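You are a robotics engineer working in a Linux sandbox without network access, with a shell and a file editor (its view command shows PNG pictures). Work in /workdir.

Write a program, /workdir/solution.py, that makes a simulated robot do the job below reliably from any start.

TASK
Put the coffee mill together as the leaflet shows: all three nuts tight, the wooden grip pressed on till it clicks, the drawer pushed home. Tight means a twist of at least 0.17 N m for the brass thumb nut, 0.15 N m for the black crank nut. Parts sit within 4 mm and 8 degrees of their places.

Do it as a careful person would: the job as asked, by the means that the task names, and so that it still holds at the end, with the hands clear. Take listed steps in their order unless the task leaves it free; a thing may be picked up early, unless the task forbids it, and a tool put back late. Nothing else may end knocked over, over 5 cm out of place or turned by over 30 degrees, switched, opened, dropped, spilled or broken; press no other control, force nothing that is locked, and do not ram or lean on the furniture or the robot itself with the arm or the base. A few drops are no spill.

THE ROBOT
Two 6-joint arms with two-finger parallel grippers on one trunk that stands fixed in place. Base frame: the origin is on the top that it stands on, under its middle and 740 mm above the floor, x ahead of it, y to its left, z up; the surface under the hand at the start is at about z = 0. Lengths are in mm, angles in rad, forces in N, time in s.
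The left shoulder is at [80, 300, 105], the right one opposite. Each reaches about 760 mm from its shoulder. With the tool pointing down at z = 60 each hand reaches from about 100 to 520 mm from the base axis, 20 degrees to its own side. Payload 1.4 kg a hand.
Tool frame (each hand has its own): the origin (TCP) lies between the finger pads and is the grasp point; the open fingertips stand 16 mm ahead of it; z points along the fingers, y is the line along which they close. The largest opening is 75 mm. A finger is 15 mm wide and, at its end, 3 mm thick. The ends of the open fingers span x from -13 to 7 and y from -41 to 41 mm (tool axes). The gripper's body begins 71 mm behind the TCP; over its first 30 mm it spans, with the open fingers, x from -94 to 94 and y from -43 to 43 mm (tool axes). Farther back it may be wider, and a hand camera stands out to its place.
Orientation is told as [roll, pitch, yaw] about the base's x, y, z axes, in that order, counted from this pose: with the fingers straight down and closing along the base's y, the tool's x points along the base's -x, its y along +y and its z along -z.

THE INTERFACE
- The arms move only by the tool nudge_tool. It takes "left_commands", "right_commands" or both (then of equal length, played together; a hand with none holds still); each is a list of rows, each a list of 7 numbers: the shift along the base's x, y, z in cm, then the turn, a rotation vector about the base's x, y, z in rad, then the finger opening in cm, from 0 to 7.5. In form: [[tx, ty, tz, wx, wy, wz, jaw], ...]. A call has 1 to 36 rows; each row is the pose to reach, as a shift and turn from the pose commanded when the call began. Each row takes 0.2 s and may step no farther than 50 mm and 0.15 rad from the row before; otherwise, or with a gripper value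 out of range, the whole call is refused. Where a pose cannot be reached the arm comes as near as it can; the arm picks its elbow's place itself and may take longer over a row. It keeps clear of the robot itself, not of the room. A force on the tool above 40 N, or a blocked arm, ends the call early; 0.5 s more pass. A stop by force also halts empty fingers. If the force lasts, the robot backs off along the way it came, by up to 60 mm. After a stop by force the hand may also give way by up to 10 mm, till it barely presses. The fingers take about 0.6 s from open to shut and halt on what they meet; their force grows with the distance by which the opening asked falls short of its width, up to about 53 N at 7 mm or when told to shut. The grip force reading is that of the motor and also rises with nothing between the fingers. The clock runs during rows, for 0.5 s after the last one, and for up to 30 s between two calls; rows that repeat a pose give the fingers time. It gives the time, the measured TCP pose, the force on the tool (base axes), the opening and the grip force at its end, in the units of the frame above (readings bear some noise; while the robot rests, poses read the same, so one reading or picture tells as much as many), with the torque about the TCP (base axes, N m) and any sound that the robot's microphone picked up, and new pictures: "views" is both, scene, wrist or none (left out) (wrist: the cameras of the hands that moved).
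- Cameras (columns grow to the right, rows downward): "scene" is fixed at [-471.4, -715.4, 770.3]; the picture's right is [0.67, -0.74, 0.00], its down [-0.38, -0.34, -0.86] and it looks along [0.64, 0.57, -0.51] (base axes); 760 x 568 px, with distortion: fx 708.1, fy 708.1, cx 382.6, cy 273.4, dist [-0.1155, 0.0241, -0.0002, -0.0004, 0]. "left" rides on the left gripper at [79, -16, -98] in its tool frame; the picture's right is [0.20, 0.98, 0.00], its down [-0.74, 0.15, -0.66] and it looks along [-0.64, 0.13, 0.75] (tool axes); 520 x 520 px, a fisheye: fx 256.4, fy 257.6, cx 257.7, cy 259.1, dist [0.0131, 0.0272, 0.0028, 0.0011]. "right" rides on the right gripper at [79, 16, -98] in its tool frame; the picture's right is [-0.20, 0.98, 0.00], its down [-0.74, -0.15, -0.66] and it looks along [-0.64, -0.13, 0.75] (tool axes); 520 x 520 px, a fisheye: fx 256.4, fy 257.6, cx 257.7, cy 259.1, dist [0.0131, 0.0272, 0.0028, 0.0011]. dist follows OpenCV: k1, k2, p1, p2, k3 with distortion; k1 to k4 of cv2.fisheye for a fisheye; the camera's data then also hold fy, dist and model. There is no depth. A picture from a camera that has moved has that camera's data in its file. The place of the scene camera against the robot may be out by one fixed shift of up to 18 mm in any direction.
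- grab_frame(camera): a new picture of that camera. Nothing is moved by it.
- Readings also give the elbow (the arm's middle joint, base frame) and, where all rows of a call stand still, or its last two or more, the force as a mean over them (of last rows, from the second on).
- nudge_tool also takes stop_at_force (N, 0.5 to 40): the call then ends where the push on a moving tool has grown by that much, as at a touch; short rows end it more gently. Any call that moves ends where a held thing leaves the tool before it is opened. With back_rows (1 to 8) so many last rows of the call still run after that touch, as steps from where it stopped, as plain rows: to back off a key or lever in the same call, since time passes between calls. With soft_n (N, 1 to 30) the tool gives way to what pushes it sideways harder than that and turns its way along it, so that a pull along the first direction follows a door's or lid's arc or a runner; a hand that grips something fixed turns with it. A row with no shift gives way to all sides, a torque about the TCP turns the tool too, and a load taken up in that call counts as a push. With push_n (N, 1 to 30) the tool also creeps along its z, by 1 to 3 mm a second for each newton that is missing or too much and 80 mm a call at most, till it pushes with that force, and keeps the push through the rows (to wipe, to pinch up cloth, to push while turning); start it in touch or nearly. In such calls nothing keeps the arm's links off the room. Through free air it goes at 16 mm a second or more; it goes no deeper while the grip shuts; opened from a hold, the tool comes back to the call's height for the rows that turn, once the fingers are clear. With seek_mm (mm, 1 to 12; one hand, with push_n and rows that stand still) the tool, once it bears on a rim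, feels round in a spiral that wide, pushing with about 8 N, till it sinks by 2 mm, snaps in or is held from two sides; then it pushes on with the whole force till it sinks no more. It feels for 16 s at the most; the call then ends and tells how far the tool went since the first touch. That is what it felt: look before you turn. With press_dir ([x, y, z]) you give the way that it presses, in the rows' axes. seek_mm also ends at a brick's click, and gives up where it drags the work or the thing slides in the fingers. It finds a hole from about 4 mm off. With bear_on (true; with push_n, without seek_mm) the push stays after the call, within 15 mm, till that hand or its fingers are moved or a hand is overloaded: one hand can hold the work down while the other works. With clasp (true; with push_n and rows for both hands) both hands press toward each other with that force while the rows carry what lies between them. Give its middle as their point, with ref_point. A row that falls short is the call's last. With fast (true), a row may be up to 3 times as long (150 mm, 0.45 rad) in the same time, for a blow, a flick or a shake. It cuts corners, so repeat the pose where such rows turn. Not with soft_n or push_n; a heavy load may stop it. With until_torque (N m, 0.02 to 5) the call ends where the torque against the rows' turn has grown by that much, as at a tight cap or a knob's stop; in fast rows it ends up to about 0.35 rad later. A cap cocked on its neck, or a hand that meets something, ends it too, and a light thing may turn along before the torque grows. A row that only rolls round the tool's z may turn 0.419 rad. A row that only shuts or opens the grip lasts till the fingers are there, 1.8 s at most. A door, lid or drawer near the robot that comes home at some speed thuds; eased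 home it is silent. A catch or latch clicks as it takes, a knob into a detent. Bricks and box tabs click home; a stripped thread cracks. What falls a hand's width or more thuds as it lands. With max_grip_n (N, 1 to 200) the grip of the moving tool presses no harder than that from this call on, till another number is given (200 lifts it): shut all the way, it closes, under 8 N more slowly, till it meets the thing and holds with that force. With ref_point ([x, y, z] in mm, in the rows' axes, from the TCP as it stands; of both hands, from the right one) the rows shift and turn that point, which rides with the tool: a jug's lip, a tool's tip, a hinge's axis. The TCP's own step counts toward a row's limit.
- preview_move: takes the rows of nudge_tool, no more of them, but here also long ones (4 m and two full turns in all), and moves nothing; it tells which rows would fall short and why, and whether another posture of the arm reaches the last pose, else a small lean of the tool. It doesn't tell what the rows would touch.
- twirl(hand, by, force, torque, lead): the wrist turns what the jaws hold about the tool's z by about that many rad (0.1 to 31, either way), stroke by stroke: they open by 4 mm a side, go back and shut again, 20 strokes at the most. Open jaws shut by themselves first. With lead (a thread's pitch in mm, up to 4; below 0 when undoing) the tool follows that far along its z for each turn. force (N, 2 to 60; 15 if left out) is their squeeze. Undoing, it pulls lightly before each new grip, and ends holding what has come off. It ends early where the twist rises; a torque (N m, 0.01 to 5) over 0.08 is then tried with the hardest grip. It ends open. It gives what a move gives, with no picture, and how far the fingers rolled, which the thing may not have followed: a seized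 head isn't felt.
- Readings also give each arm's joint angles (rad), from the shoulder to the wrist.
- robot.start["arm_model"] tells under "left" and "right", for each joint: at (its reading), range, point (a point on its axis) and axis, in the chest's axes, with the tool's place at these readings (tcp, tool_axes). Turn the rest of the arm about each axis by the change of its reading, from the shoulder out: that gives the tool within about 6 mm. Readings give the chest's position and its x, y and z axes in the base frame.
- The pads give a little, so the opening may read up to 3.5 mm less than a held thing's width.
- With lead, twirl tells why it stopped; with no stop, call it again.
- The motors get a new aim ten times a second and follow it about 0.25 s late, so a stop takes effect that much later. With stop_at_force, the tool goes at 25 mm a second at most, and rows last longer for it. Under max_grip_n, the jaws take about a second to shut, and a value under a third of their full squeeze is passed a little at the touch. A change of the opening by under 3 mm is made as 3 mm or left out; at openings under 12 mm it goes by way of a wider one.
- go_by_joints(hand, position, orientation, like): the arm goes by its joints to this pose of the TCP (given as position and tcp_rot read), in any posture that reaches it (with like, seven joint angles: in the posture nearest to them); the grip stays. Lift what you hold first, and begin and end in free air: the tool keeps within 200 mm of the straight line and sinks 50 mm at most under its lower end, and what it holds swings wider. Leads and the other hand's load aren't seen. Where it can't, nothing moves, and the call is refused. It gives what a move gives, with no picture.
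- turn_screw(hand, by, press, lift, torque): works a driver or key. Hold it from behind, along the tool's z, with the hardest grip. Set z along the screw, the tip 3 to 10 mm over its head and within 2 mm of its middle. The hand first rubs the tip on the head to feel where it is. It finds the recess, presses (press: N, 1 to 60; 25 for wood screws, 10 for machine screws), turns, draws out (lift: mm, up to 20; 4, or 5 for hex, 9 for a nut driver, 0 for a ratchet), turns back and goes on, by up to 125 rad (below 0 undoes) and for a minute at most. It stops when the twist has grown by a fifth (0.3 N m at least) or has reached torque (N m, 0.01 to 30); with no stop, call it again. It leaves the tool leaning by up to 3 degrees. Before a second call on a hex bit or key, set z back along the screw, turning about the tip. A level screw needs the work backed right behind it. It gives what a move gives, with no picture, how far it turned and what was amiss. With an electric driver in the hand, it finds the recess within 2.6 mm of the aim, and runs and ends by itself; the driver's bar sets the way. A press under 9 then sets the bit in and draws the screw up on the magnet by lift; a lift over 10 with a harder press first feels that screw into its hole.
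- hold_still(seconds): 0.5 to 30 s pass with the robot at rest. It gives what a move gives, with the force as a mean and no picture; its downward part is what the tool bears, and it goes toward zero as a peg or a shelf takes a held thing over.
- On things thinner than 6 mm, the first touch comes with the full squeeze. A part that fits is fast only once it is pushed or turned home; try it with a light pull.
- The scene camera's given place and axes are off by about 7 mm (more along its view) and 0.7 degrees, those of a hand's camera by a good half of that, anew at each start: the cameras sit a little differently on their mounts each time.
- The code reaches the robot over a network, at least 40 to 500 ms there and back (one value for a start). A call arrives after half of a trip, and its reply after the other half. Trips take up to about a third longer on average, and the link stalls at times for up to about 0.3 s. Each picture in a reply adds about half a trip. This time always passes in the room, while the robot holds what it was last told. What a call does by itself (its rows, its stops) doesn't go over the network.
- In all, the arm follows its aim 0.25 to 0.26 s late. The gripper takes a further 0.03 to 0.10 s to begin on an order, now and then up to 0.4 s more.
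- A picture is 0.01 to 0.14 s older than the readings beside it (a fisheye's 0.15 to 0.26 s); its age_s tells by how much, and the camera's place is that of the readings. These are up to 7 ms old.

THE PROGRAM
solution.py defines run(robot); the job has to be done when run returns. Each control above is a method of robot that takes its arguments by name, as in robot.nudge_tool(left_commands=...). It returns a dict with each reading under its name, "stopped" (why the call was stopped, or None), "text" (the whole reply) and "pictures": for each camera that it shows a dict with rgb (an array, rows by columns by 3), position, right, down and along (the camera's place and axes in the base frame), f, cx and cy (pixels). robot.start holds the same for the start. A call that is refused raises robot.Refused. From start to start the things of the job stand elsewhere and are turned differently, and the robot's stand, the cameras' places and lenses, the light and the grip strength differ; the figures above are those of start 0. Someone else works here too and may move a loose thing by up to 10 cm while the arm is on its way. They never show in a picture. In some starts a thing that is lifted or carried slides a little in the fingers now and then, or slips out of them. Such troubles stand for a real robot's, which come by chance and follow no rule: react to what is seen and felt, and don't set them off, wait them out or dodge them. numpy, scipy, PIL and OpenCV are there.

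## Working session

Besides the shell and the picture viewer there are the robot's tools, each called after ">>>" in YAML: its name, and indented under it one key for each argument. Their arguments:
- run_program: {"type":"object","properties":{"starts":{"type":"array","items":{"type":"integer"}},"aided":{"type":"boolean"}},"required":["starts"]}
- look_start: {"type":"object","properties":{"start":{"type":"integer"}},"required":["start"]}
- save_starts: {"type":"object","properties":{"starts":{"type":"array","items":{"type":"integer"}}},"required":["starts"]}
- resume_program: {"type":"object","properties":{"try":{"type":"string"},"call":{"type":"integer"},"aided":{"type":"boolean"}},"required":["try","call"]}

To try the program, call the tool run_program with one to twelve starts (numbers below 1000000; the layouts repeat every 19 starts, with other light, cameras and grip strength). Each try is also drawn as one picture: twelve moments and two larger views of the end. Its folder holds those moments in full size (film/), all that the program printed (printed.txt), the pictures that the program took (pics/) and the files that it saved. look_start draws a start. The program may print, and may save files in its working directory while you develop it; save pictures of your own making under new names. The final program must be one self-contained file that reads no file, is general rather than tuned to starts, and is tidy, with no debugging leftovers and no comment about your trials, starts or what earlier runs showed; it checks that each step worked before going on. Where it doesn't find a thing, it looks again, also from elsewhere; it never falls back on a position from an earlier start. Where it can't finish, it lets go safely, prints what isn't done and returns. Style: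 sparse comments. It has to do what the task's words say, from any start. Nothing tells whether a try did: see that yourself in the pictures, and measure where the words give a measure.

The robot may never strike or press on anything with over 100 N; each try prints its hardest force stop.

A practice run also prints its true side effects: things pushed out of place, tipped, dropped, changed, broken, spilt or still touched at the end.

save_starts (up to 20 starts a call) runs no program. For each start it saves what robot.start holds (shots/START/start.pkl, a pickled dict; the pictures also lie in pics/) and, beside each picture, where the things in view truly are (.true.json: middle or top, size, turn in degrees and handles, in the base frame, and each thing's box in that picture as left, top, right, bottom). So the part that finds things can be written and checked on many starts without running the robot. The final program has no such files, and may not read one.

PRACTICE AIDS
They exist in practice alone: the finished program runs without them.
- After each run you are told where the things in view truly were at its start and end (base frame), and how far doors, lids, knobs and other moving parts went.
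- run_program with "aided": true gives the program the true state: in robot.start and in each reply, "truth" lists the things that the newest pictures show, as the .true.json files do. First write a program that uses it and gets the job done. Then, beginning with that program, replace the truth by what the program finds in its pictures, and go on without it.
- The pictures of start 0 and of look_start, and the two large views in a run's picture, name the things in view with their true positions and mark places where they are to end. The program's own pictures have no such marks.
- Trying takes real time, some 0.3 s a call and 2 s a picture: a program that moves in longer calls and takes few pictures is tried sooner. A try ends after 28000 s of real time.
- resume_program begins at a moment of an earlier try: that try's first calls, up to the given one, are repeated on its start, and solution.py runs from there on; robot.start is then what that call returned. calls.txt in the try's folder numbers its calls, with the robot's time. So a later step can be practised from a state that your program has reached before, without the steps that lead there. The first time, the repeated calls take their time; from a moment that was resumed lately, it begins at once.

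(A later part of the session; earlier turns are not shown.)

>>> run_program:
  starts: [200,201,202,203,204,205,206,207,208,209]

```text
start 200: the program ran to its end; ended at 2031 s after 685 calls; force stops 0; side effects: none; picture: runs/055_start200/film.png
truly, at the start (base frame, mm): coffee mill body middle [310.0, -30.0, 49.0], turned -90.0 degrees; ring burr middle [254.0, 120.0, 16.0], turned -102.0 degrees; burr spindle middle [280.0, 195.0, 64.0], turned -90.0 degrees; copper hopper middle [450.0, 82.0, 31.0], turned -72.0 degrees; spindle bush middle [301.0, -283.0, 17.0], turned -30.0 degrees; hopper cover middle [327.0, -210.0, 15.0], turned -90.0 degrees; mill crank middle [390.0, -277.0, 23.0], turned -90.0 degrees; brass washer middle [330.0, -345.0, 18.0], turned -90.0 degrees; grounds drawer middle [260.0, 276.0, 31.0], turned -93.0 degrees; brass thumb nut middle [411.0, -131.0, 10.0], turned -64.0 degrees; brass thumb nut middle [289.0, -148.0, 18.0], turned -11.0 degrees; black crank nut middle [247.0, -296.0, 20.0], turned -143.0 degrees; wooden crank grip middle [265.0, -350.0, 26.0], turned -90.0 degrees; crank board middle [330.0, -260.0, 10.0], turned -90.0 degrees; red-striped towel middle [396.0, 421.0, 20.0], its own corners [[491.0, 498.0, 2.0], [424.0, 413.0, 1.0], [333.0, 343.0, 1.0], [349.0, 530.0, 1.0]], 24% lying open; burr board middle [330.0, 200.0, 17.0], turned -90.0 degrees
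truly, at the end (base frame, mm): coffee mill body middle [311.0, -30.0, 49.0], turned -90.0 degrees; copper hopper middle [310.0, -30.0, 110.0], turned -45.0 degrees; spindle bush middle [310.0, -30.0, 135.0], turned 15.0 degrees; hopper cover middle [311.0, -30.0, 143.0], turned -59.0 degrees; mill crank middle [311.0, -73.0, 164.0], turned -89.0 degrees; brass washer middle [311.0, -31.0, 163.0], turned 87.0 degrees; grounds drawer middle [287.0, -31.0, 35.0], turned -90.0 degrees; brass thumb nut middle [358.0, -77.0, 98.0], turned -71.0 degrees; brass thumb nut middle [263.0, 17.0, 98.0], turned 29.0 degrees; black crank nut middle [310.0, -31.0, 177.0], turned -1.0 degrees; wooden crank grip middle [311.0, -116.0, 178.0], turned -159.0 degrees; red-striped towel middle [396.0, 421.0, 20.0], its own corners [[491.0, 498.0, 2.0], [424.0, 413.0, 1.0], [333.0, 343.0, 1.0], [349.0, 530.0, 1.0]], 24% lying open; table football ball middle [454.0, -440.0, 22.0], turned 88.0 degrees; small ball dish middle [454.0, -440.0, 10.0], turned -92.0 degrees; crank board middle [330.0, -260.0, 10.0], turned -90.0 degrees; burr board middle [330.0, 200.0, 17.0], turned -90.0 degrees

start 201: the program ran to its end; ended at 2092 s after 666 calls; force stops 0; side effects: none; picture: runs/055_start201/film.png
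truly, at the start (base frame, mm): coffee mill body middle [301.0, 63.0, 49.0], turned -176.0 degrees; ring burr middle [269.0, 184.0, 16.0], turned -27.0 degrees; burr spindle middle [230.0, 295.0, 64.0], turned -90.0 degrees; copper hopper middle [435.0, 304.0, 26.0], turned -118.0 degrees; spindle bush middle [323.0, -96.0, 17.0], turned 2.0 degrees; hopper cover middle [205.0, -70.0, 15.0], turned 37.0 degrees; mill crank middle [346.0, -177.0, 23.0], turned -90.0 degrees; brass washer middle [286.0, -245.0, 18.0], turned -90.0 degrees; grounds drawer middle [254.0, 372.0, 31.0], turned -90.0 degrees; brass thumb nut middle [282.0, -49.0, 18.0], turned 131.0 degrees; brass thumb nut middle [305.0, -174.0, 18.0], turned 33.0 degrees; black crank nut middle [384.0, -189.0, 20.0], turned 85.0 degrees; wooden crank grip middle [241.0, -255.0, 21.0], turned -92.0 degrees; table football ball middle [347.0, -358.0, 22.0], turned 117.0 degrees; small ball dish middle [347.0, -358.0, 10.0], turned -63.0 degrees; burr board middle [280.0, 300.0, 17.0], turned -90.0 degrees
truly, at the end (base frame, mm): coffee mill body middle [299.0, 63.0, 49.0], turned -176.0 degrees; copper hopper middle [299.0, 64.0, 110.0], turned -131.0 degrees; spindle bush middle [299.0, 64.0, 135.0], turned 19.0 degrees; hopper cover middle [298.0, 64.0, 143.0], turned 63.0 degrees; mill crank middle [256.0, 60.0, 164.0], turned -175.0 degrees; brass washer middle [298.0, 63.0, 163.0], turned -26.0 degrees; grounds drawer middle [297.0, 87.0, 35.0], turned -176.0 degrees; brass thumb nut middle [256.0, 13.0, 98.0], turned 150.0 degrees; brass thumb nut middle [343.0, 113.0, 98.0], turned 46.0 degrees; black crank nut middle [297.0, 64.0, 177.0], turned 126.0 degrees; wooden crank grip middle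 [213.0, 56.0, 177.0], turned -26.0 degrees; red-striped towel middle [346.0, 521.0, 20.0], its own corners [[441.0, 598.0, 2.0], [374.0, 513.0, 1.0], [283.0, 443.0, 1.0], [299.0, 630.0, 1.0]], 24% lying open; table football ball middle [347.0, -358.0, 22.0], turned 117.0 degrees; small ball dish middle [347.0, -358.0, 10.0], turned -63.0 degrees; burr board middle [280.0, 300.0, 17.0], turned -90.0 degrees; crank board middle [286.0, -160.0, 10.0], turned -90.0 degrees

start 202: the program ran to its end; ended at 2271 s after 697 calls; force stops 0; side effects: none; picture: runs/055_start202/film.png
truly, at the start (base frame, mm): coffee mill body middle [273.0, 174.0, 49.0], turned -96.0 degrees; ring burr middle [263.0, 319.0, 16.0], turned 77.0 degrees; burr spindle middle [230.0, 395.0, 64.0], turned -90.0 degrees; copper hopper middle [402.0, 308.0, 31.0], turned -87.0 degrees; spindle bush middle [207.0, 39.0, 17.0], turned 81.0 degrees; hopper cover middle [277.0, -10.0, 15.0], turned -90.0 degrees; mill crank middle [391.0, -78.0, 18.0], turned -17.0 degrees; brass washer middle [280.0, -145.0, 18.0], turned -90.0 degrees; grounds drawer middle [253.0, 472.0, 31.0], turned -90.0 degrees; brass thumb nut middle [259.0, -107.0, 18.0], turned -169.0 degrees; brass thumb nut middle [354.0, -17.0, 18.0], turned 91.0 degrees; black crank nut middle [215.0, -95.0, 20.0], turned -90.0 degrees; wooden crank grip middle [215.0, -150.0, 26.0], turned -90.0 degrees; table football ball middle [361.0, -262.0, 22.0], turned 104.0 degrees; small ball dish middle [361.0, -262.0, 10.0], turned -76.0 degrees; burr board middle [280.0, 400.0, 17.0], turned -90.0 degrees
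truly, at the end (base frame, mm): coffee mill body middle [272.0, 165.0, 49.0], turned -89.0 degrees; copper hopper middle [271.0, 165.0, 110.0], turned -44.0 degrees; spindle bush middle [271.0, 164.0, 135.0], turned 106.0 degrees; hopper cover middle [271.0, 165.0, 143.0], turned -53.0 degrees; mill crank middle [271.0, 121.0, 163.0], turned -90.0 degrees; brass washer middle [271.0, 162.0, 163.0], turned -8.0 degrees; grounds drawer middle [248.0, 164.0, 35.0], turned -89.0 degrees; brass thumb nut middle [224.0, 211.0, 98.0], turned -132.0 degrees; brass thumb nut middle [319.0, 118.0, 98.0], turned 111.0 degrees; black crank nut middle [271.0, 163.0, 177.0], turned -64.0 degrees; wooden crank grip middle [271.0, 78.0, 177.0], turned -83.0 degrees; burr board middle [280.0, 400.0, 17.0], turned -90.0 degrees; red-striped towel middle [346.0, 621.0, 20.0], its own corners [[441.0, 698.0, 2.0], [374.0, 613.0, 1.0], [283.0, 543.0, 1.0], [299.0, 730.0, 1.0]], 24% lying open; table football ball middle [361.0, -262.0, 22.0], turned 104.0 degrees; small ball dish middle [361.0, -262.0, 10.0], turned -76.0 degrees; teal t-shirt middle [107.0, -810.0, 32.0], its own corners (two of the hem, then the upper outer ends) [[-56.0, -788.0, 10.0], [4.0, -775.0, 58.0], [72.0, -748.0, 64.0], [6.0, -736.0, 29.0]], the middle of its top edge [92.0, -720.0, 60.0], 18% lying open

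start 203: the program ran to its end; ended at 2143 s after 644 calls; force stops 0; side effects: none; picture: runs/055_start203/film.png
truly, at the start (base frame, mm): coffee mill body middle [320.0, 124.0, 49.0], turned -89.0 degrees; ring burr middle [246.0, 270.0, 16.0], turned -14.0 degrees; burr spindle middle [280.0, 345.0, 64.0], turned -90.0 degrees; copper hopper middle [467.0, 243.0, 26.0], turned 92.0 degrees; spindle bush middle [315.0, -11.0, 17.0], turned 92.0 degrees; hopper cover middle [247.0, -9.0, 15.0], turned -71.0 degrees; mill crank middle [391.0, -69.0, 21.0], turned -138.0 degrees; brass washer middle [332.0, -194.0, 18.0], turned -89.0 degrees; grounds drawer middle [303.0, 422.0, 31.0], turned -90.0 degrees; brass thumb nut middle [426.0, -206.0, 18.0], turned 154.0 degrees; brass thumb nut middle [339.0, -152.0, 18.0], turned 75.0 degrees; black crank nut middle [211.0, -81.0, 14.0], turned -20.0 degrees; wooden crank grip middle [250.0, -203.0, 21.0], turned -26.0 degrees; table football ball middle [326.0, -319.0, 22.0], turned 72.0 degrees; small ball dish middle [326.0, -319.0, 10.0], turned -108.0 degrees; burr board middle [330.0, 350.0, 17.0], turned -90.0 degrees
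truly, at the end (base frame, mm): coffee mill body middle [320.0, 124.0, 49.0], turned -89.0 degrees; copper hopper middle [321.0, 125.0, 110.0], turned 137.0 degrees; spindle bush middle [320.0, 124.0, 135.0], turned 107.0 degrees; hopper cover middle [320.0, 125.0, 143.0], turned -43.0 degrees; mill crank middle [321.0, 81.0, 164.0], turned -89.0 degrees; brass washer middle [321.0, 123.0, 163.0], turned 37.0 degrees; grounds drawer middle [296.0, 122.0, 35.0], turned -89.0 degrees; brass thumb nut middle [369.0, 78.0, 98.0], turned 171.0 degrees; brass thumb nut middle [272.0, 170.0, 98.0], turned 137.0 degrees; black crank nut middle [320.0, 123.0, 177.0], turned -129.0 degrees; wooden crank grip middle [322.0, 38.0, 178.0], turned -151.0 degrees; red-striped towel middle [396.0, 571.0, 20.0], its own corners [[491.0, 648.0, 2.0], [424.0, 563.0, 1.0], [333.0, 493.0, 1.0], [349.0, 680.0, 1.0]], 24% lying open; table football ball middle [326.0, -319.0, 22.0], turned 72.0 degrees; burr board middle [330.0, 350.0, 17.0], turned -90.0 degrees; small ball dish middle [326.0, -319.0, 10.0], turned -108.0 degrees

start 204: the program ran to its end; ended at 2608 s after 679 calls; force stops 0; side effects: none; picture: runs/055_start204/film.png
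truly, at the start (base frame, mm): coffee mill body middle [259.0, 75.0, 49.0], turned -84.0 degrees; ring burr middle [187.0, 241.0, 16.0], turned -86.0 degrees; burr spindle middle [234.0, 295.0, 64.0], turned -89.0 degrees; copper hopper middle [401.0, 228.0, 31.0], turned -88.0 degrees; spindle bush middle [375.0, -66.0, 17.0], turned -177.0 degrees; hopper cover middle [277.0, -110.0, 15.0], turned -90.0 degrees; mill crank middle [340.0, -177.0, 23.0], turned -90.0 degrees; brass washer middle [280.0, -245.0, 18.0], turned -90.0 degrees; grounds drawer middle [256.0, 373.0, 31.0], turned -89.0 degrees; brass thumb nut middle [218.0, -95.0, 18.0], turned 28.0 degrees; brass thumb nut middle [424.0, -175.0, 10.0], turned 26.0 degrees; black crank nut middle [130.0, -197.0, 12.0], turned 100.0 degrees; wooden crank grip middle [143.0, -283.0, 13.0], turned 137.0 degrees; table football ball middle [392.0, -347.0, 22.0], turned 60.0 degrees; small ball dish middle [392.0, -347.0, 10.0], turned -120.0 degrees; burr board middle [284.0, 301.0, 17.0], turned -89.0 degrees
truly, at the end (base frame, mm): coffee mill body middle [259.0, 75.0, 49.0], turned -84.0 degrees; copper hopper middle [260.0, 75.0, 110.0], turned 141.0 degrees; spindle bush middle [259.0, 75.0, 135.0], turned -159.0 degrees; hopper cover middle [260.0, 75.0, 143.0], turned -97.0 degrees; mill crank middle [264.0, 32.0, 164.0], turned -84.0 degrees; brass washer middle [260.0, 73.0, 163.0], turned 17.0 degrees; grounds drawer middle [235.0, 73.0, 35.0], turned -84.0 degrees; brass thumb nut middle [311.0, 33.0, 98.0], turned 63.0 degrees; brass thumb nut middle [207.0, 116.0, 98.0], turned -34.0 degrees; black crank nut middle [260.0, 74.0, 177.0], turned -29.0 degrees; wooden crank grip middle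 [268.0, -11.0, 178.0], turned 74.0 degrees; red-striped towel middle [346.0, 521.0, 20.0], its own corners [[441.0, 598.0, 2.0], [374.0, 513.0, 1.0], [283.0, 443.0, 1.0], [299.0, 630.0, 1.0]], 24% lying open; table football ball middle [392.0, -347.0, 22.0], turned 60.0 degrees; small ball dish middle [392.0, -347.0, 10.0], turned -120.0 degrees; burr board middle [284.0, 301.0, 17.0], turned -89.0 degrees; crank board middle [280.0, -160.0, 10.0], turned -90.0 degrees

start 205: the program ran to its end; ended at 2520 s after 734 calls; force stops 0; side effects: none; picture: runs/055_start205/film.png
truly, at the start (base frame, mm): coffee mill body middle [350.0, 15.0, 49.0], turned 82.0 degrees; ring burr middle [289.0, 190.0, 16.0], turned 101.0 degrees; burr spindle middle [280.0, 245.0, 64.0], turned -90.0 degrees; copper hopper middle [469.0, 188.0, 26.0], turned 87.0 degrees; spindle bush middle [438.0, -147.0, 11.0], turned 83.0 degrees; hopper cover middle [325.0, -212.0, 15.0], turned -179.0 degrees; mill crank middle [390.0, -227.0, 23.0], turned -90.0 degrees; brass washer middle [330.0, -295.0, 18.0], turned -90.0 degrees; grounds drawer middle [278.0, 322.0, 31.0], turned -91.0 degrees; brass thumb nut middle [285.0, -129.0, 18.0], turned 8.0 degrees; brass thumb nut middle [331.0, -123.0, 18.0], turned -37.0 degrees; black crank nut middle [183.0, -175.0, 12.0], turned 61.0 degrees; wooden crank grip middle [265.0, -300.0, 26.0], turned -90.0 degrees; burr board middle [330.0, 250.0, 17.0], turned -90.0 degrees; crank board middle [330.0, -210.0, 10.0], turned -90.0 degrees; table football ball middle [465.0, -407.0, 22.0], turned 100.0 degrees
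truly, at the end (base frame, mm): coffee mill body middle [342.0, 14.0, 49.0], turned 76.0 degrees; copper hopper middle [343.0, 14.0, 110.0], turned 121.0 degrees; spindle bush middle [343.0, 14.0, 135.0], turned 121.0 degrees; hopper cover middle [344.0, 14.0, 143.0], turned -152.0 degrees; mill crank middle [353.0, 56.0, 164.0], turned 77.0 degrees; brass washer middle [343.0, 15.0, 163.0], turned -152.0 degrees; grounds drawer middle [365.0, 8.0, 35.0], turned 76.0 degrees; brass thumb nut middle [376.0, -43.0, 98.0], turned 22.0 degrees; brass thumb nut middle [308.0, 71.0, 98.0], turned -18.0 degrees; black crank nut middle [343.0, 15.0, 177.0], turned 0.0 degrees; wooden crank grip middle [363.0, 98.0, 178.0], turned -35.0 degrees; red-striped towel middle [396.0, 471.0, 20.0], its own corners [[491.0, 548.0, 2.0], [424.0, 463.0, 1.0], [333.0, 393.0, 1.0], [349.0, 580.0, 1.0]], 24% lying open; table football ball middle [465.0, -407.0, 22.0], turned 100.0 degrees; small ball dish middle [465.0, -407.0, 10.0], turned -80.0 degrees; burr board middle [330.0, 250.0, 17.0], turned -90.0 degrees; crank board middle [330.0, -210.0, 10.0], turned -90.0 degrees

start 206: the program ran to its end; ended at 1812 s after 575 calls; force stops 0; side effects: none; picture: runs/055_start206/film.png
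truly, at the start (base frame, mm): coffee mill body middle [260.0, 120.0, 49.0], turned -90.0 degrees; ring burr middle [204.0, 277.0, 16.0], turned 94.0 degrees; burr spindle middle [235.0, 350.0, 64.0], turned -91.0 degrees; copper hopper middle [359.0, 280.0, 34.0], turned -135.0 degrees; spindle bush middle [361.0, -16.0, 17.0], turned -171.0 degrees; hopper cover middle [277.0, -60.0, 15.0], turned -90.0 degrees; mill crank middle [325.0, -171.0, 23.0], turned -83.0 degrees; brass washer middle [280.0, -195.0, 18.0], turned -90.0 degrees; grounds drawer middle [260.0, 427.0, 31.0], turned -91.0 degrees; brass thumb nut middle [163.0, -53.0, 12.0], turned 87.0 degrees; brass thumb nut middle [257.0, 6.0, 18.0], turned 151.0 degrees; black crank nut middle [275.0, -151.0, 20.0], turned -27.0 degrees; wooden crank grip middle [146.0, 66.0, 13.0], turned -47.0 degrees; table football ball middle [347.0, -291.0, 22.0], turned 89.0 degrees; small ball dish middle [347.0, -291.0, 10.0], turned -91.0 degrees; burr board middle [285.0, 354.0, 17.0], turned -91.0 degrees
truly, at the end (base frame, mm): coffee mill body middle [260.0, 120.0, 49.0], turned -90.0 degrees; ring burr middle [259.0, 119.0, 92.0], turned 117.0 degrees; burr spindle middle [393.0, 116.0, 9.0], turned -120.0 degrees; copper hopper middle [359.0, 280.0, 34.0], turned -135.0 degrees; spindle bush middle [361.0, -16.0, 17.0], turned -171.0 degrees; mill crank middle [325.0, -171.0, 23.0], turned -83.0 degrees; brass washer middle [280.0, -195.0, 18.0], turned -90.0 degrees; grounds drawer middle [260.0, 427.0, 31.0], turned -91.0 degrees; black crank nut middle [275.0, -151.0, 20.0], turned -27.0 degrees; wooden crank grip middle [146.0, 66.0, 13.0], turned -47.0 degrees; red-striped towel middle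 [346.0, 571.0, 20.0], its own corners [[441.0, 648.0, 2.0], [374.0, 563.0, 1.0], [283.0, 493.0, 1.0], [299.0, 680.0, 1.0]], 24% lying open; burr board middle [286.0, 354.0, 17.0], turned -91.0 degrees; table football ball middle [347.0, -291.0, 22.0], turned 89.0 degrees; small ball dish middle [347.0, -291.0, 10.0], turned -91.0 degrees
Stopped because the spindle lies where it cannot be taken. Not done: spindle, hopper, first thumb nut, second thumb nut, bush, cover, crank, washer, crank nut, wooden grip, turning the crank aside, drawer, pointing the crank

start 207: the program ran to its end; ended at 2120 s after 612 calls; force stops 0; side effects: none; picture: runs/055_start207/film.png
truly, at the start (base frame, mm): coffee mill body middle [230.0, 70.0, 49.0], turned 131.0 degrees; ring burr middle [210.0, 238.0, 16.0], turned -98.0 degrees; burr spindle middle [246.0, 299.0, 64.0], turned -91.0 degrees; copper hopper middle [357.0, 266.0, 34.0], turned -91.0 degrees; spindle bush middle [364.0, -88.0, 17.0], turned 178.0 degrees; hopper cover middle [277.0, -110.0, 15.0], turned -90.0 degrees; mill crank middle [340.0, -177.0, 23.0], turned -90.0 degrees; brass washer middle [280.0, -245.0, 18.0], turned -90.0 degrees; grounds drawer middle [271.0, 375.0, 31.0], turned -91.0 degrees; brass thumb nut middle [220.0, -102.0, 18.0], turned 83.0 degrees; brass thumb nut middle [379.0, -172.0, 18.0], turned -155.0 degrees; black crank nut middle [215.0, -195.0, 20.0], turned -90.0 degrees; wooden crank grip middle [156.0, -269.0, 13.0], turned -156.0 degrees; burr board middle [296.0, 303.0, 17.0], turned -91.0 degrees; table football ball middle [275.0, -352.0, 22.0], turned 115.0 degrees; small ball dish middle [275.0, -352.0, 10.0], turned -65.0 degrees
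truly, at the end (base frame, mm): coffee mill body middle [230.0, 70.0, 49.0], turned 131.0 degrees; copper hopper middle [230.0, 71.0, 110.0], turned 176.0 degrees; spindle bush middle [229.0, 71.0, 135.0], turned -154.0 degrees; hopper cover middle [230.0, 71.0, 143.0], turned -63.0 degrees; mill crank middle [202.0, 104.0, 163.0], turned 130.0 degrees; brass washer middle [228.0, 72.0, 163.0], turned -127.0 degrees; grounds drawer middle [247.0, 86.0, 35.0], turned 131.0 degrees; brass thumb nut middle [163.0, 75.0, 98.0], turned 118.0 degrees; brass thumb nut middle [296.0, 65.0, 98.0], turned -99.0 degrees; black crank nut middle [229.0, 72.0, 177.0], turned 138.0 degrees; wooden crank grip middle [174.0, 138.0, 177.0], turned -25.0 degrees; red-striped towel middle [346.0, 521.0, 20.0], its own corners [[441.0, 598.0, 2.0], [374.0, 513.0, 1.0], [283.0, 443.0, 1.0], [299.0, 630.0, 1.0]], 24% lying open; table football ball middle [275.0, -352.0, 22.0], turned 115.0 degrees; small ball dish middle [275.0, -352.0, 10.0], turned -65.0 degrees; burr board middle [296.0, 303.0, 17.0], turned -91.0 degrees; crank board middle [280.0, -160.0, 10.0], turned -90.0 degrees

start 208: the program ran to its end; ended at 2087 s after 589 calls; force stops 0; side effects: none; picture: runs/055_start208/film.png
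truly, at the start (base frame, mm): coffee mill body middle [280.0, 136.0, 49.0], turned 10.0 degrees; ring burr middle [309.0, 265.0, 16.0], turned 5.0 degrees; burr spindle middle [280.0, 345.0, 64.0], turned -90.0 degrees; copper hopper middle [392.0, 315.0, 34.0], turned -90.0 degrees; spindle bush middle [294.0, -178.0, 17.0], turned 172.0 degrees; hopper cover middle [420.0, -20.0, 15.0], turned -44.0 degrees; mill crank middle [370.0, -102.0, 21.0], turned 15.0 degrees; brass washer middle [332.0, -200.0, 18.0], turned -90.0 degrees; grounds drawer middle [304.0, 422.0, 31.0], turned -90.0 degrees; brass thumb nut middle [339.0, -152.0, 18.0], turned 83.0 degrees; brass thumb nut middle [233.0, -60.0, 18.0], turned 1.0 degrees; black crank nut middle [323.0, 24.0, 12.0], turned -89.0 degrees; wooden crank grip middle [247.0, -195.0, 21.0], turned 1.0 degrees; table football ball middle [375.0, -326.0, 22.0], turned 115.0 degrees; small ball dish middle [375.0, -326.0, 10.0], turned -65.0 degrees; burr board middle [330.0, 350.0, 17.0], turned -90.0 degrees
truly, at the end (base frame, mm): coffee mill body middle [280.0, 136.0, 49.0], turned 10.0 degrees; copper hopper middle [279.0, 137.0, 110.0], turned -126.0 degrees; spindle bush middle [280.0, 137.0, 135.0], turned -156.0 degrees; hopper cover middle [279.0, 137.0, 143.0], turned -47.0 degrees; mill crank middle [322.0, 143.0, 164.0], turned 7.0 degrees; brass washer middle [281.0, 137.0, 163.0], turned 77.0 degrees; grounds drawer middle [283.0, 113.0, 35.0], turned 10.0 degrees; brass thumb nut middle [241.0, 82.0, 98.0], turned 137.0 degrees; brass thumb nut middle [318.0, 191.0, 98.0], turned 26.0 degrees; black crank nut middle [281.0, 138.0, 177.0], turned -1.0 degrees; wooden crank grip middle [365.0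, 148.0, 178.0], turned -2.0 degrees; red-striped towel middle [396.0, 571.0, 20.0], its own corners [[491.0, 648.0, 2.0], [424.0, 563.0, 1.0], [333.0, 493.0, 1.0], [349.0, 680.0, 1.0]], 24% lying open; burr board middle [330.0, 350.0, 17.0], turned -90.0 degrees; table football ball middle [375.0, -326.0, 22.0], turned 115.0 degrees; small ball dish middle [375.0, -326.0, 10.0], turned -65.0 degrees

start 209: the program ran to its end; ended at 2064 s after 635 calls; force stops 0; side effects: none; picture: runs/055_start209/film.png
truly, at the start (base frame, mm): coffee mill body middle [285.0, 27.0, 49.0], turned -85.0 degrees; ring burr middle [233.0, 148.0, 16.0], turned -113.0 degrees; burr spindle middle [230.0, 245.0, 64.0], turned -90.0 degrees; copper hopper middle [364.0, 158.0, 34.0], turned 176.0 degrees; spindle bush middle [307.0, -51.0, 9.0], turned 151.0 degrees; hopper cover middle [277.0, -160.0, 15.0], turned -90.0 degrees; mill crank middle [367.0, -205.0, 21.0], turned -109.0 degrees; brass washer middle [280.0, -295.0, 18.0], turned -90.0 degrees; grounds drawer middle [254.0, 322.0, 31.0], turned -90.0 degrees; brass thumb nut middle [236.0, -96.0, 18.0], turned -31.0 degrees; brass thumb nut middle [207.0, -142.0, 18.0], turned -16.0 degrees; black crank nut middle [270.0, -238.0, 20.0], turned 11.0 degrees; wooden crank grip middle [339.0, -302.0, 21.0], turned 52.0 degrees; burr board middle [280.0, 250.0, 17.0], turned -90.0 degrees; crank board middle [280.0, -210.0, 10.0], turned -90.0 degrees; red-striped towel middle [346.0, 471.0, 20.0], its own corners [[441.0, 548.0, 2.0], [374.0, 463.0, 1.0], [283.0, 393.0, 1.0], [299.0, 580.0, 1.0]], 24% lying open
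truly, at the end (base frame, mm): coffee mill body middle [285.0, 27.0, 49.0], turned -84.0 degrees; copper hopper middle [285.0, 28.0, 110.0], turned 142.0 degrees; spindle bush middle [285.0, 27.0, 135.0], turned -99.0 degrees; hopper cover middle [284.0, 27.0, 143.0], turned -60.0 degrees; mill crank middle [289.0, -15.0, 164.0], turned -84.0 degrees; brass washer middle [285.0, 26.0, 163.0], turned 16.0 degrees; grounds drawer middle [262.0, 24.0, 35.0], turned -84.0 degrees; brass thumb nut middle [337.0, -15.0, 98.0], turned -13.0 degrees; brass thumb nut middle [234.0, 69.0, 98.0], turned 40.0 degrees; black crank nut middle [285.0, 26.0, 177.0], turned 64.0 degrees; wooden crank grip middle [294.0, -58.0, 178.0], turned -47.0 degrees; red-striped towel middle [346.0, 471.0, 20.0], its own corners [[441.0, 548.0, 2.0], [374.0, 463.0, 1.0], [283.0, 393.0, 1.0], [299.0, 580.0, 1.0]], 24% lying open; table football ball middle [284.0, -437.0, 22.0], turned 106.0 degrees; small ball dish middle [284.0, -437.0, 10.0], turned -74.0 degrees; burr board middle [280.0, 250.0, 17.0], turned -90.0 degrees; crank board middle [280.0, -210.0, 10.0], turned -90.0 degrees
```

```bash
cd /workdir; ls runs/055_start206 runs/055_start206/pics | head -40; cat runs/055_start206/printed.txt; head -c 3000 runs/055_start206/calls.txt; for d in runs/055_*; do echo $d $(wc -c < $d/printed.txt); done
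```

```text
runs/055_start206:
calls.txt
film
film.png
pics
printed.txt
solution.py

runs/055_start206/pics:
000_left.json
000_left.png
000_right.json
000_right.png
000_scene.json
000_scene.png
005_right.json
005_right.png
006_right.json
006_right.png
007_right.json
007_right.png
009_right.json
009_right.png
010_right.json
010_right.png
012_right.json
012_right.png
013_right.json
013_right.png
014_right.json
014_right.png
016_right.json
016_right.png
019_left.json
019_left.png
020_left.json
020_left.png
022_left.json
022_left.png
023_left.json
Stopped because the spindle lies where it cannot be taken. Not done: spindle, hopper, first thumb nut, second thumb nut, bush, cover, crank, washer, crank nut, wooden grip, turning the crank aside, drawer, pointing the crank
1 1.3 s nudge_tool
2 2.6 s nudge_tool
3 5.3 s nudge_tool
4 6.5 s nudge_tool
5 8.7 s nudge_tool
6 11.5 s nudge_tool
7 13.7 s nudge_tool
8 17.4 s nudge_tool
9 19.8 s nudge_tool
10 22.3 s nudge_tool
11 25.3 s nudge_tool
12 27.9 s nudge_tool
13 33.4 s nudge_tool
14 36.3 s nudge_tool
15 38.6 s nudge_tool
16 41.4 s nudge_tool
17 43.6 s nudge_tool
18 47.4 s nudge_tool
19 49.8 s nudge_tool
20 52.3 s nudge_tool
21 55.3 s nudge_tool
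22 57.9 s nudge_tool
23 90.3 s nudge_tool
24 95.9 s nudge_tool
25 98.0 s nudge_tool
26 99.6 s nudge_tool
27 100.8 s nudge_tool
28 103.8 s nudge_tool
29 107.0 s nudge_tool
30 118.7 s nudge_tool
31 120.6 s nudge_tool
32 123.0 s nudge_tool
33 124.0 s nudge_tool
34 124.8 s nudge_tool
35 125.9 s nudge_tool
36 127.2 s nudge_tool
37 128.4 s nudge_tool
38 130.5 s nudge_tool
39 136.7 s nudge_tool
40 140.7 s nudge_tool
41 146.4 s nudge_tool
42 148.4 s nudge_tool
43 150.0 s nudge_tool
44 151.2 s nudge_tool
45 154.1 s nudge_tool
46 155.7 s nudge_tool
47 157.0 s nudge_tool
48 159.9 s nudge_tool
49 163.9 s nudge_tool
50 166.8 s nudge_tool
51 177.2 s nudge_tool
52 179.1 s nudge_tool
53 180.7 s nudge_tool
54 181.5 s nudge_tool
55 182.4 s nudge_tool
56 183.6 s nudge_tool
57 186.6 s nudge_tool
58 189.4 s nudge_tool
59 192.4 s nudge_tool
60 194.1 s nudge_tool
61 195.4 s nudge_tool
62 197.9 s nudge_tool
63 200.5 s nudge_tool
64 213.3 s nudge_tool
65 215.3 s nudge_tool
66 216.9 s nudge_tool
67 217.8 s nudge_tool
68 219.0 s nudge_tool
69 221.9 s nudge_tool
70 224.3 s nudge_tool
71 227.5 s nudge_tool
72 229.1 s nudge_tool
73 230.2 s nudge_tool
74 231.4 s nudge_tool
75 234.0 s nudge_tool
76 237.3 s nudge_tool
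77 254.0 s nudge_tool
78 261.3 s nudge_tool
79 263.3 s nudge_tool
80 264.9 s nudge_tool
81 265.8 s nudge_tool
82 266.7 s nudge_tool
83 267.9 s nudge_tool
84 270.9 s nudge_tool
85 273.5 s nudge_tool
86 276.3 s nudge_tool
87 278.1 s nudge_tool
88 279.3 s nudge_tool
89 282.1 s nudge_tool
90 287.8 s nudge_tool
91 292.8 s nudge_tool
92 297.9 s nudge_tool
93 313.1 s nudge_tool
94 315.1 s nudge_tool
95 316.7 s nudge_tool
96 317.9 s nudge_tool
97 321.0 s nudge_tool
98 324.9 s nudge_tool
99 328.0 s nudge_tool
100 329.6 s nudge_tool
101 330.6 s nudge_tool
102 331.9 s nudge_tool
103 334.4 s nudge_tool
104 337.5 s nudge_tool
105 352.3 s nudge_tool
106 354.3 s nudge_tool
107 355.9 s nudge_tool
108 356.7 s nudge_tool
109 357.6 s nudge_tool
110 358.8 s nudge_tool
111 361.9 s nudge_tool
112 363.8 s nudge_tool
113 367.4 s nudge_tool
114 369.0 s nudge_tool
115 370.0 s nudge_tool
116 371.3 s nudge_tool
117 373.9 s nudge_tool
118 378.7 s nudge_tool
119 392.5 s nudge_tool
120 394.5 s nudge_tool
121 396.1 s nudge_tool
122 397.4 s nudge_tool
123 400.5 s nudge_tool
124 403.1 s nudge_tool
125 406.3 s nudge_tool
126 408.0 s nudge_tool
127 409.1 s nudge_tool
128 411.6 s nudge_tool
129 414.8 s nudge_tool
130 432.8 s nudge_tool
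131 434.9 s nudge_tool
132 436.5 s nudge_tool
133 437.7 s nudge_tool
134 440.7 s nudge_tool
135 442.6 s nudge_tool
136 445.5 s nudge_tool
137 447.3 sruns/055_start200 0
runs/055_start201 0
runs/055_start202 0
runs/055_start203 0
runs/055_start204 0
runs/055_start205 0
runs/055_start206 225
runs/055_start207 0
runs/055_start208 0
runs/055_start209 0
```

View /workdir/runs/055_start206/film.png

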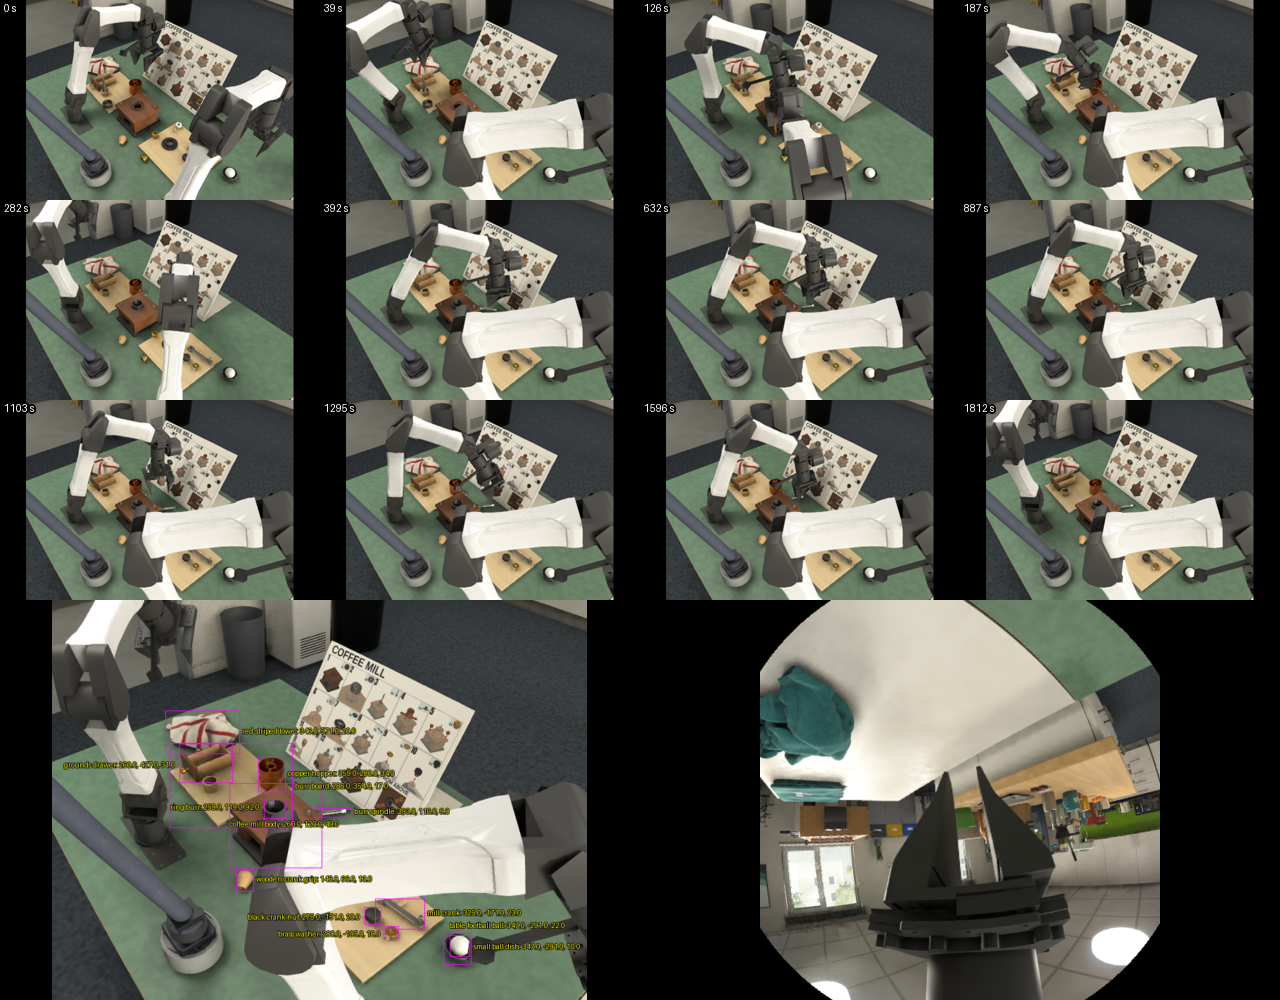

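```bash
cd /workdir/runs/055_start206; ls pics/*.png | tr '\n' ' ' | sed 's/pics\///g; s/.png//g' | head -c 3500; echo; cat pics/057_*.json | head -c 900; cat ../../dev/mont.py
```

```text
000_left 000_right 000_scene 005_right 006_right 007_right 009_right 010_right 012_right 013_right 014_right 016_right 019_left 020_left 022_left 023_left 025_left 026_left 028_left 029_left 031_left 032_left 034_left 038_left 041_left 042_right 044_left 048_left 052_left 055_left 056_left 060_left 063_left 066_left 068_left 069_left 075_left 078_left 084_left 085_left 090_left 092_left 099_left 102_right 107_right 110_right 117_left 118_left 120_left 124_left 126_left 133_left 134_left 140_left 142_left 149_left 150_left 154_left 156_left 161_left 163_left 166_left 169_left 176_left 177_left 179_left 183_left 185_left 191_left 192_left 197_left 199_left 205_left 206_left 212_left 214_left 220_left 221_left 225_left 227_left 233_left 234_left 238_left 240_left 246_left 247_left 251_left 253_left 259_left 260_left 264_left 266_left 273_left 274_left 275_left 280_left 282_left 288_left 289_left 292_left 295_left 301_left 302_left 306_left 308_left 315_left 316_left 319_left 321_left 328_left 329_left 332_left 334_left 340_left 341_left 345_left 347_left 353_left 354_left 359_left 364_left 365_left 366_left 369_left 371_left 377_left 378_left 382_left 384_left 390_left 391_left 394_left 396_left 402_left 404_left 407_left 409_left 415_left 416_left 419_left 421_left 428_left 429_left 433_left 435_left 441_left 442_left 446_left 448_left 455_left 456_left 457_left 460_left 464_left 465_left 467_left 470_left 472_left 478_left 479_left 482_left 484_left 491_left 492_left 495_left 497_left 503_left 504_left 507_left 509_left 516_left 517_left 520_left 522_left 528_left 529_left 532_left 535_left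 540_left 541_left 546_left 548_left 555_left 556_left 557_left 561_left 563_left 569_left 570_left 573_left 575_left 581_left 582_left 585_left 587_left 593_left 594_left 599_left 601_left 607_left 608_left 613_left 615_left 621_left 622_left 626_left 628_left 633_left 
import sys,cv2,numpy as np
def mont(ims,cols,out='/tmp/a.png',labels=None):
    h=max(i.shape[0] for i in ims); w=max(i.shape[1] for i in ims)
    rows=(len(ims)+cols-1)//cols
    M=np.zeros((rows*h,cols*w,3),np.uint8)
    for k,i in enumerate(ims):
        y,x=k//cols*h,k%cols*w
        M[y:y+i.shape[0],x:x+i.shape[1]]=i
        if labels: cv2.putText(M,str(labels[k]),(x+3,y+12),0,.42,(0,0,0),3); cv2.putText(M,str(labels[k]),(x+3,y+12),0,.42,(0,255,255),1)
    cv2.imwrite(out,M)
if __name__=='__main__':
    sc=float(sys.argv[1]); cols=int(sys.argv[2]); fs=sys.argv[3:]
    ims=[]
    for f in fs:
        i=cv2.imread(f)
        if i.shape[0]==520: i=cv2.rotate(i,cv2.ROTATE_180)
        ims.append(cv2.resize(i,None,fx=sc,fy=sc,interpolation=cv2.INTER_AREA if sc<1 else cv2.INTER_CUBIC))
    mont(ims,cols,labels=[f.split('/')[-1][:-4] for f in fs])cat: 'pics/057_*.json': No such file or directory
```

```bash
cd /workdir/dev; grep -v "^ *#D" world.py; grep -v "^ *#D" parts.py
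```

```text
class World:
    """Where the things are."""

    def __init__(self, boards):
        self.boards = sorted(boards, key=lambda T: T[1, 3])
        self.things, self.fitted, self.perched = {}, {}, set()
        self.home, self.bases = None, BASES
        self.cup = self.boards[1] @ pose(p=(5, -50, BOARD))

    def region(self):
        return (40, self.boards[0][1, 3] - 330), (540, self.boards[1][1, 3] + 230)

    def holders(self, name):
        return dict(spindle=[self.cup], washer=[self.boards[0] @ pose(p=(85, 0, 16))]).get(name, [])

    def without(self, name):
        other = World(self.boards)
        other.things, other.home = {n: T for n, T in self.things.items() if n != name}, self.home
        return other

    def fixed(self):
        """The table and the boards come first."""
        return [block(-400, 1000, -900, 900, -60, 0), *(item for T in self.boards for item in placed(BULK['board'], T)),
                post(60, 0, 100), (pose(ry(-0.336), (-88, 0, 340)), vec(32, 32, 280), -1), *placed(BULK['pegs'], self.boards[0]),
                *placed(BULK['cup'], self.boards[1] @ pose(p=(5, -50, 0))), *self.bases]

    def bulk(self, *without):
        return [item for name, T in self.things.items() if name not in without for item in placed(BULK[kind(name)], T)]

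    def taken(self, name):
        bases = [post(48, 0, 200, *shoulder(side)[:2]) for side in ('left', 'right')] + self.bases
        cup = [] if name == 'spindle' else placed(BULK['cup'], self.boards[1] @ pose(p=(5, -50, 0)))
        return Obstacles(self.bulk(name) + bases + cup + [post(70, 0, 300, 0, 0)])

    def support(self, P):
        height = np.zeros(P.shape[:-1])
        for T in self.boards:
            height[(np.abs(apply(inv(T), P)[..., :2]) < [124, 104]).all(-1)] = BOARD
        if self.home is not None:
            height[(np.abs(apply(inv(self.things['body']), P)[..., :2]) < 62).all(-1)] = TOP
        return np.where((np.abs(apply(inv(self.boards[0]), P)[..., :2] - [85, 0]) < [5, 12]).all(-1), 16, height)

    def leeway(self, name, T):
        """How far a thing found near T may be off it; it may lean where the ground under it is uneven."""
        under = self.support(apply(T, SHAPES[name].corners))
        if name == 'crank' or T[2, 3] > TOP + 3 or np.ptp(under) > 0 and name not in ('body', 'leaflet', 'washer'):
            return vec(5, 5, 3, 0.15, 0.15, 0.15)
        return vec(5, 5, 0.8, 0.03, 0.03, 0.15) * (1 if SHAPES[name].radius < 70 else vec(3, 3, 1, 0.2, 0.2, 1))

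    def grounded(self, name, T, most=3.5):
        """T, lifted out of the ground if it is sunk in a little."""
        corners = apply(T, SHAPES[kind(name)].corners)
        ground = self.support(corners)
        sunk = ground - corners[:, 2]
        return shifted(T, UP * sunk[sunk < np.where(ground > ground.min(), 3.5, most)].max(initial=0))

    def set_down(self, name, T):
        """Notes where a loose thing lies; a round one gets its y axis level, and so does the crank on even ground."""
        if not LOOKS[kind(name)][2]:
            T = pose(rz(np.arctan2(T[1, 2], T[0, 2])) @ ry(tilt_of(T)), T[:3, 3])
        elif name == 'crank' and np.ptp(self.support(apply(T, SHAPES[name].corners))) == 0:
            T = moved(T, np.r_[0, 0, 0, -T[2, 1] * T[:3, 0]], apply(T, PIVOTS[name]))
        self.things[name] = self.grounded(name, T, 8)

    def put_mill(self, T):
        self.things['body'] = T
        for name, seat in self.fitted.items():
            self.things[name] = T @ seat

    def mark_fitted(self, name, T):
        self.fitted[name], self.things[name] = inv(self.things['body']) @ T, T

    def turn_crank(self, angle, keep=0.0):
        """Notes a turn of the crank, and keeps only a share of its lean and shift off the spindle."""
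        seat = self.fitted['crank']
        level = pose(rz(heading_of(seat)) @ ry(0.02), UP * SEATS['crank'].height)
        step = pose(rz(angle)) @ moved(level, keep * change(level, seat)) @ inv(seat)
        for name in {'crank', 'grip'} & set(self.fitted):
            self.mark_fitted(name, self.things['body'] @ step @ self.fitted[name])

    def update(self, poses):
        self.put_mill(poses['body'])
        for name, T in poses.items():
            if name in self.fitted:
                self.mark_fitted(name, T)
            else:
                self.things[name] = T

    def shows(self, name):
        """Whether a fitted part helps to find the mill in a picture."""
        return name != 'drawer' and dict(ring='hopper', bush='cover', washer='cap').get(name) not in self.fitted
def loft(*sections):
    corners = [[(x, y, z) for x in (far, near) for y in (inner, outer)] for z, far, near, inner, outer in sections]
    return Shape(*(Hull(a + b) for a, b in zip(corners, corners[1:])))


def stepped(bore, neck, step, radius, height):
    return Shape(Lathe([(bore, 0), (neck, 0), (neck, step), (radius, step), (radius, height), (bore, height)]))


FINGER = loft((13.5, -2.05, 7.87, -0.59, 2.27), (10.8, -7.0, 6.96, -0.43, 3.37), (-11.85, -29.2, 6.96, 0.89, 7.38),
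              (-54.1, -66.1, 6.96, 3.36, 24.9), (-62.0, -74.1, 6.96, 3.82, 24.9))
KNOB = Lathe([(0, 0), (3, 0), (3, 11.7), (8.75, 11.7), (8.75, 19.5), (0, 19.5)], (0, -7.1, 22.5), rx(np.pi / 2))
STUDS = [vec(47, 47, 0), vec(-47, -47, 0)]
TOP = 83.9
BOARD = 8.0

SHAPES = dict(
    board=Shape(box(-120, 120, -100, 100, 0, BOARD)),
    leaflet=Shape(Hull([(x, y + d, z) for x in (-210, 210) for y, z in ((-96.5, 0), (37, 265)) for d in (0, 3)]),
                  box(-210, 210, -95, 96.5, 0, 2)),
    dish=Shape(Lathe([(0, 0), (18, 0), (26, 20), (23.5, 20), (17, 4), (0, 4)]),
               Lathe([(17.5 * np.sin(a), 22 - 17.5 * np.cos(a)) for a in np.linspace(0, np.pi, 13)])),
    body=Shape(
        box(-66.7, 66.7, -66.7, 66.7, 0, 11.9), box(-57.2, -29.2, -57.2, 57.2, 11, 73.4),
        box(29.2, 57.2, -57.2, 57.2, 11, 73.4), box(-56, 56, -56.6, 56.6, 50.6, 73.4), box(-56, 56, 49, 56.6, 11, 72),
        box(-64.9, 64.9, -64.9, 64.9, 72.4, TOP), tube(23.1, 25.7, TOP, 87.6), tube(15.2, 15.25, TOP, TOP + 0.05),
        *(tube(0, 2.85, TOP - 1, 96, s) for s in STUDS)),
    ring=Shape(Lathe([(14.6, 0), (21.7, 0), (21.7, 16), (18.3, 16)])),
    spindle=Shape(
        Lathe([(0, 0), (3, 0), (3, 13.8), (5, 13.8), (13.2, 23), (13.2, 24), (5.4, 42.2), (4.9, 42.2), (4.9, 88.3), (0, 88.3)]),
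        box(-3.25, 3.25, -3.25, 3.25, 87.3, 98.5), tube(0, 2.9, 97.5, 110.2)),
    cup=Shape(tube(14.8, 17.9, BOARD, 33)),
    hopper=Shape(
        Lathe([(26.8, 0), (29.75, 0), (29.75, 16.8), (24.15, 21.7), (29.2, 34.8), (30.4, 52.1), (27.65, 52.1),
               (26.7, 34.8), (18.3, 21.7), (26.8, 15.8)]), tube(8.35, 11.8, 41.2, 50.1),
        *(s for g in (-1, 1) for s in (box(g * 28, g * 60.5, -8.8, 8.8, 0.6, 4.7), box(g * 11, g * 28.6, -2.8, 2.8, 46, 49.3),
                                       tube(3.6, 10.9, 0.6, 4.7, (g * 66.5, 0, 0))))),
    nut=stepped(3.1, 7.15, 7.1, 12.2, 18.5),
    bush=stepped(5.1, 7.95, 8.65, 11.95, 16.5),
    cover=Shape(Lathe([(12.8, 0), (30.4, 0), (30.4, 3.25), (17.7, 3.25), (17.7, 12.6), (12.8, 12.6)])),
    crank=Shape(
        box(-10, -3.25, -10, 10, 0, 12.2), box(3.25, 10, -10, 10, 0, 12.2), box(-10, 10, -10, -3.25, 0, 12.2),
        box(-10, 10, 3.25, 10, 0, 12.2), box(9, 81, -5.7, 5.7, 4.5, 9), tube(0, 8.9, 4.1, 11, (85.2, 0, 0)),
        tube(0, 3.95, 10, 28.2, (85.2, 0, 0))),
    washer=Shape(tube(4.2, 10.75, 0, 2.8)),
    cap=Shape(Lathe([(0, 12), (3.1, 12), (3.1, 0), (7.8, 0), (7.8, 10.8), (14, 10.8), (14, 19.9), (12.6, 21.6),
                     (9.3, 23.1), (0, 23.6)])),
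    grip=Shape(Lathe([(0, 18), (4.4, 18), (4.4, 0), (8.75, 0), (9.6, 6.5), (13.2, 17), (14.4, 24.5), (13.6, 29.5),
                      (11.3, 33), (7.5, 35.2), (0, 35.8)])),
    drawer=Shape(
        box(-27.7, -24.4, -1, 95.5, 0.5, 36.8), box(24.4, 27.7, -1, 95.5, 0.5, 36.8), box(-27.7, 27.7, 92.2, 95.5, 0.5, 36.8),
        box(-27.7, 27.7, -1, 4.2, 0.5, 36.8), box(-27.7, 27.7, -1, 95.5, 0.5, 3.8), box(-37.7, 37.7, -7.1, 0, 0, 45.75),
        KNOB),
    knob=Shape(KNOB))


def block(x0, x1, y0, y1, z0, z1):
    return pose(p=((x0 + x1) / 2, (y0 + y1) / 2, (z0 + z1) / 2)), vec(x1 - x0, y1 - y0, z1 - z0) / 2, -1


def post(radius, z0, z1, x=0, y=0, bore=None):
    wall = radius if bore is None else (radius - bore) / 2
    return pose(p=(x, y, (z0 + z1) / 2)), vec(wall, 1e3, (z1 - z0) / 2), radius - wall


BULK = dict(
    board=[block(-120, 120, -100, 100, 0, BOARD)],
    leaflet=[(pose(rx(-0.467), (0, -27, 132)), vec(212, 5, 150), -1), block(-210, 210, -97, 97, 0, 3)],
    dish=[post(27, 0, 21), post(18, 0, 40)],
    pegs=[post(5, 0, 20, -85, 55), block(45, 55, 47, 73, 0, 13), block(80, 90, -16, 16, 0, 16)],
    body=[block(-67.5, 67.5, -67.5, 67.5, 0, 12), block(-58, 58, -58, 58, 0, TOP), block(-65, 65, -65, 65, 72, TOP),
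          post(26, TOP, 88), *(post(3, TOP, 97, *s[:2]) for s in STUDS)],
    ring=[post(22, 0, 16)], spindle=[post(13.5, 0, 35), post(5, 0, 88), post(4, 0, 111)], cup=[post(18, 0, 33)],
    hopper=[post(30.5, 0, 49.5), post(30.5, 40, 52, bore=27.5), block(-77.5, 77.5, -10, 10, 0, 5)],
    nut=[post(7.5, 0, 8), post(12.5, 7, 19)], bush=[post(8, 0, 9), post(12, 8.5, 17)],
    cover=[post(30.5, 0, 3.5), post(18, 0, 13)],
    crank=[block(-10, 10, -10, 10, 0, 12), block(0, 85, -6, 6, 4, 9), post(9, 4, 11, 85), post(4, 4, 29, 85)],
    washer=[post(11, 0, 3)], cap=[post(8, 0, 11), post(14, 11, 24)], grip=[post(10, 0, 10), post(14.5, 10, 36)],
    drawer=[block(-28, -24, 0, 96, 0, 37), block(24, 28, 0, 96, 0, 37), block(-28, 28, 20, 96, 0, 37), block(-28, 28, 0, 96, 0, 4),
            block(-38, 38, -7, 0, 0, 46), block(-28, 28, 0, 4.2, 0, 37), block(-3, 3, -19, 0, 19, 26.5), block(-9, 9, -26.6, -18.8, 13, 31.3),
            block(-38, -30, -7, 5, 30, 47), block(30, 38, -7, 5, 30, 47)])

# Each part's seat on the mill: its height; and above that, where the part is clear of the mill,
# where it has to be lined up, and where it is let go.
Seat = namedtuple('Seat', 'height way gates short')
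SEATS = dict(
    ring=Seat(83.9, 4, [4], 0), spindle=Seat(62, 50, [9], 0), hopper=Seat(83.5, 89, [48, 23, 12], 0), nut=Seat(88.7, 8, [8.3], 5.8),
    bush=Seat(125.8, 47, [47, 25, 9.5], 4.9), cover=Seat(135.6, 37, [6.5], 0), crank=Seat(150.3, 22, [22], 10),
    washer=Seat(162.5, 10, [9.7], 5), cap=Seat(165.2, 8, [7.8], 5.2), grip=Seat(11, 17, [17], 8), drawer=Seat(12, 94.5, [94.5], 41.5))
CRANK_ARM = 85.2
PIVOTS = dict(spindle=(0, 0, 0), crank=(0, 0, 6))

LABELS = dict(ring='ring burr', spindle='spindle', hopper='hopper', nut='thumb nut', bush='bush', cover='cover', crank='crank',
              washer='washer', cap='crank nut', grip='wooden grip', drawer='drawer', body='mill', dish='dish')


def kind(name):
    return name.rstrip('12')


@lru_cache(None)
def load_balls(name):
    """Small balls along a carried thing's edges."""
    shape = SHAPES[name]
    P = np.vstack([shape.corners, shape.all_edges(vec(0, 0, 900), 6)[0]])
    P = P[np.unique(np.rint(P / (6 + shape.radius / 8)), axis=0, return_index=True)[1]]
    return np.c_[P, np.full(len(P), 1.5)]


def placed(bulk, T):
    return [(T @ U, half, round_) for U, half, round_ in bulk]


class Obstacles:
    """Blocks, posts and tubes, with the clearance that they leave to a set of balls."""

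    def __init__(self, items):
        self.items = list(items)
        frames = np.array([inv(U) for U, _, _ in self.items])
        self.R, self.t = frames[:, :3, :3], frames[:, :3, 3]
        self.half = np.array([h for _, h, _ in self.items])
        self.round = np.array([r for _, _, r in self.items])

    def distances(self, P, pick=slice(None)):
        L = np.abs(P @ self.R[pick].transpose(0, 2, 1) + self.t[pick, None])
        radius = self.round[pick]
        k = radius >= 0
        L[k, :, 0] = np.abs(np.hypot(L[k, :, 0], L[k, :, 1]) - radius[k, None])
        L -= self.half[pick, None]
        return np.linalg.norm(np.maximum(L, 0), axis=2) + np.minimum(L.max(2), 0)

    def clearance(self, balls, enough=40.0):
        low, high = balls[:, :3].min(0), balls[:, :3].max(0)
        reach = np.linalg.norm(high - low) / 2 + balls[:, 3].max() + enough
        near = self.distances(((low + high) / 2)[None])[:, 0] < reach
        return (self.distances(balls[:, :3], near) - balls[:, 3]).min(initial=enough)
```

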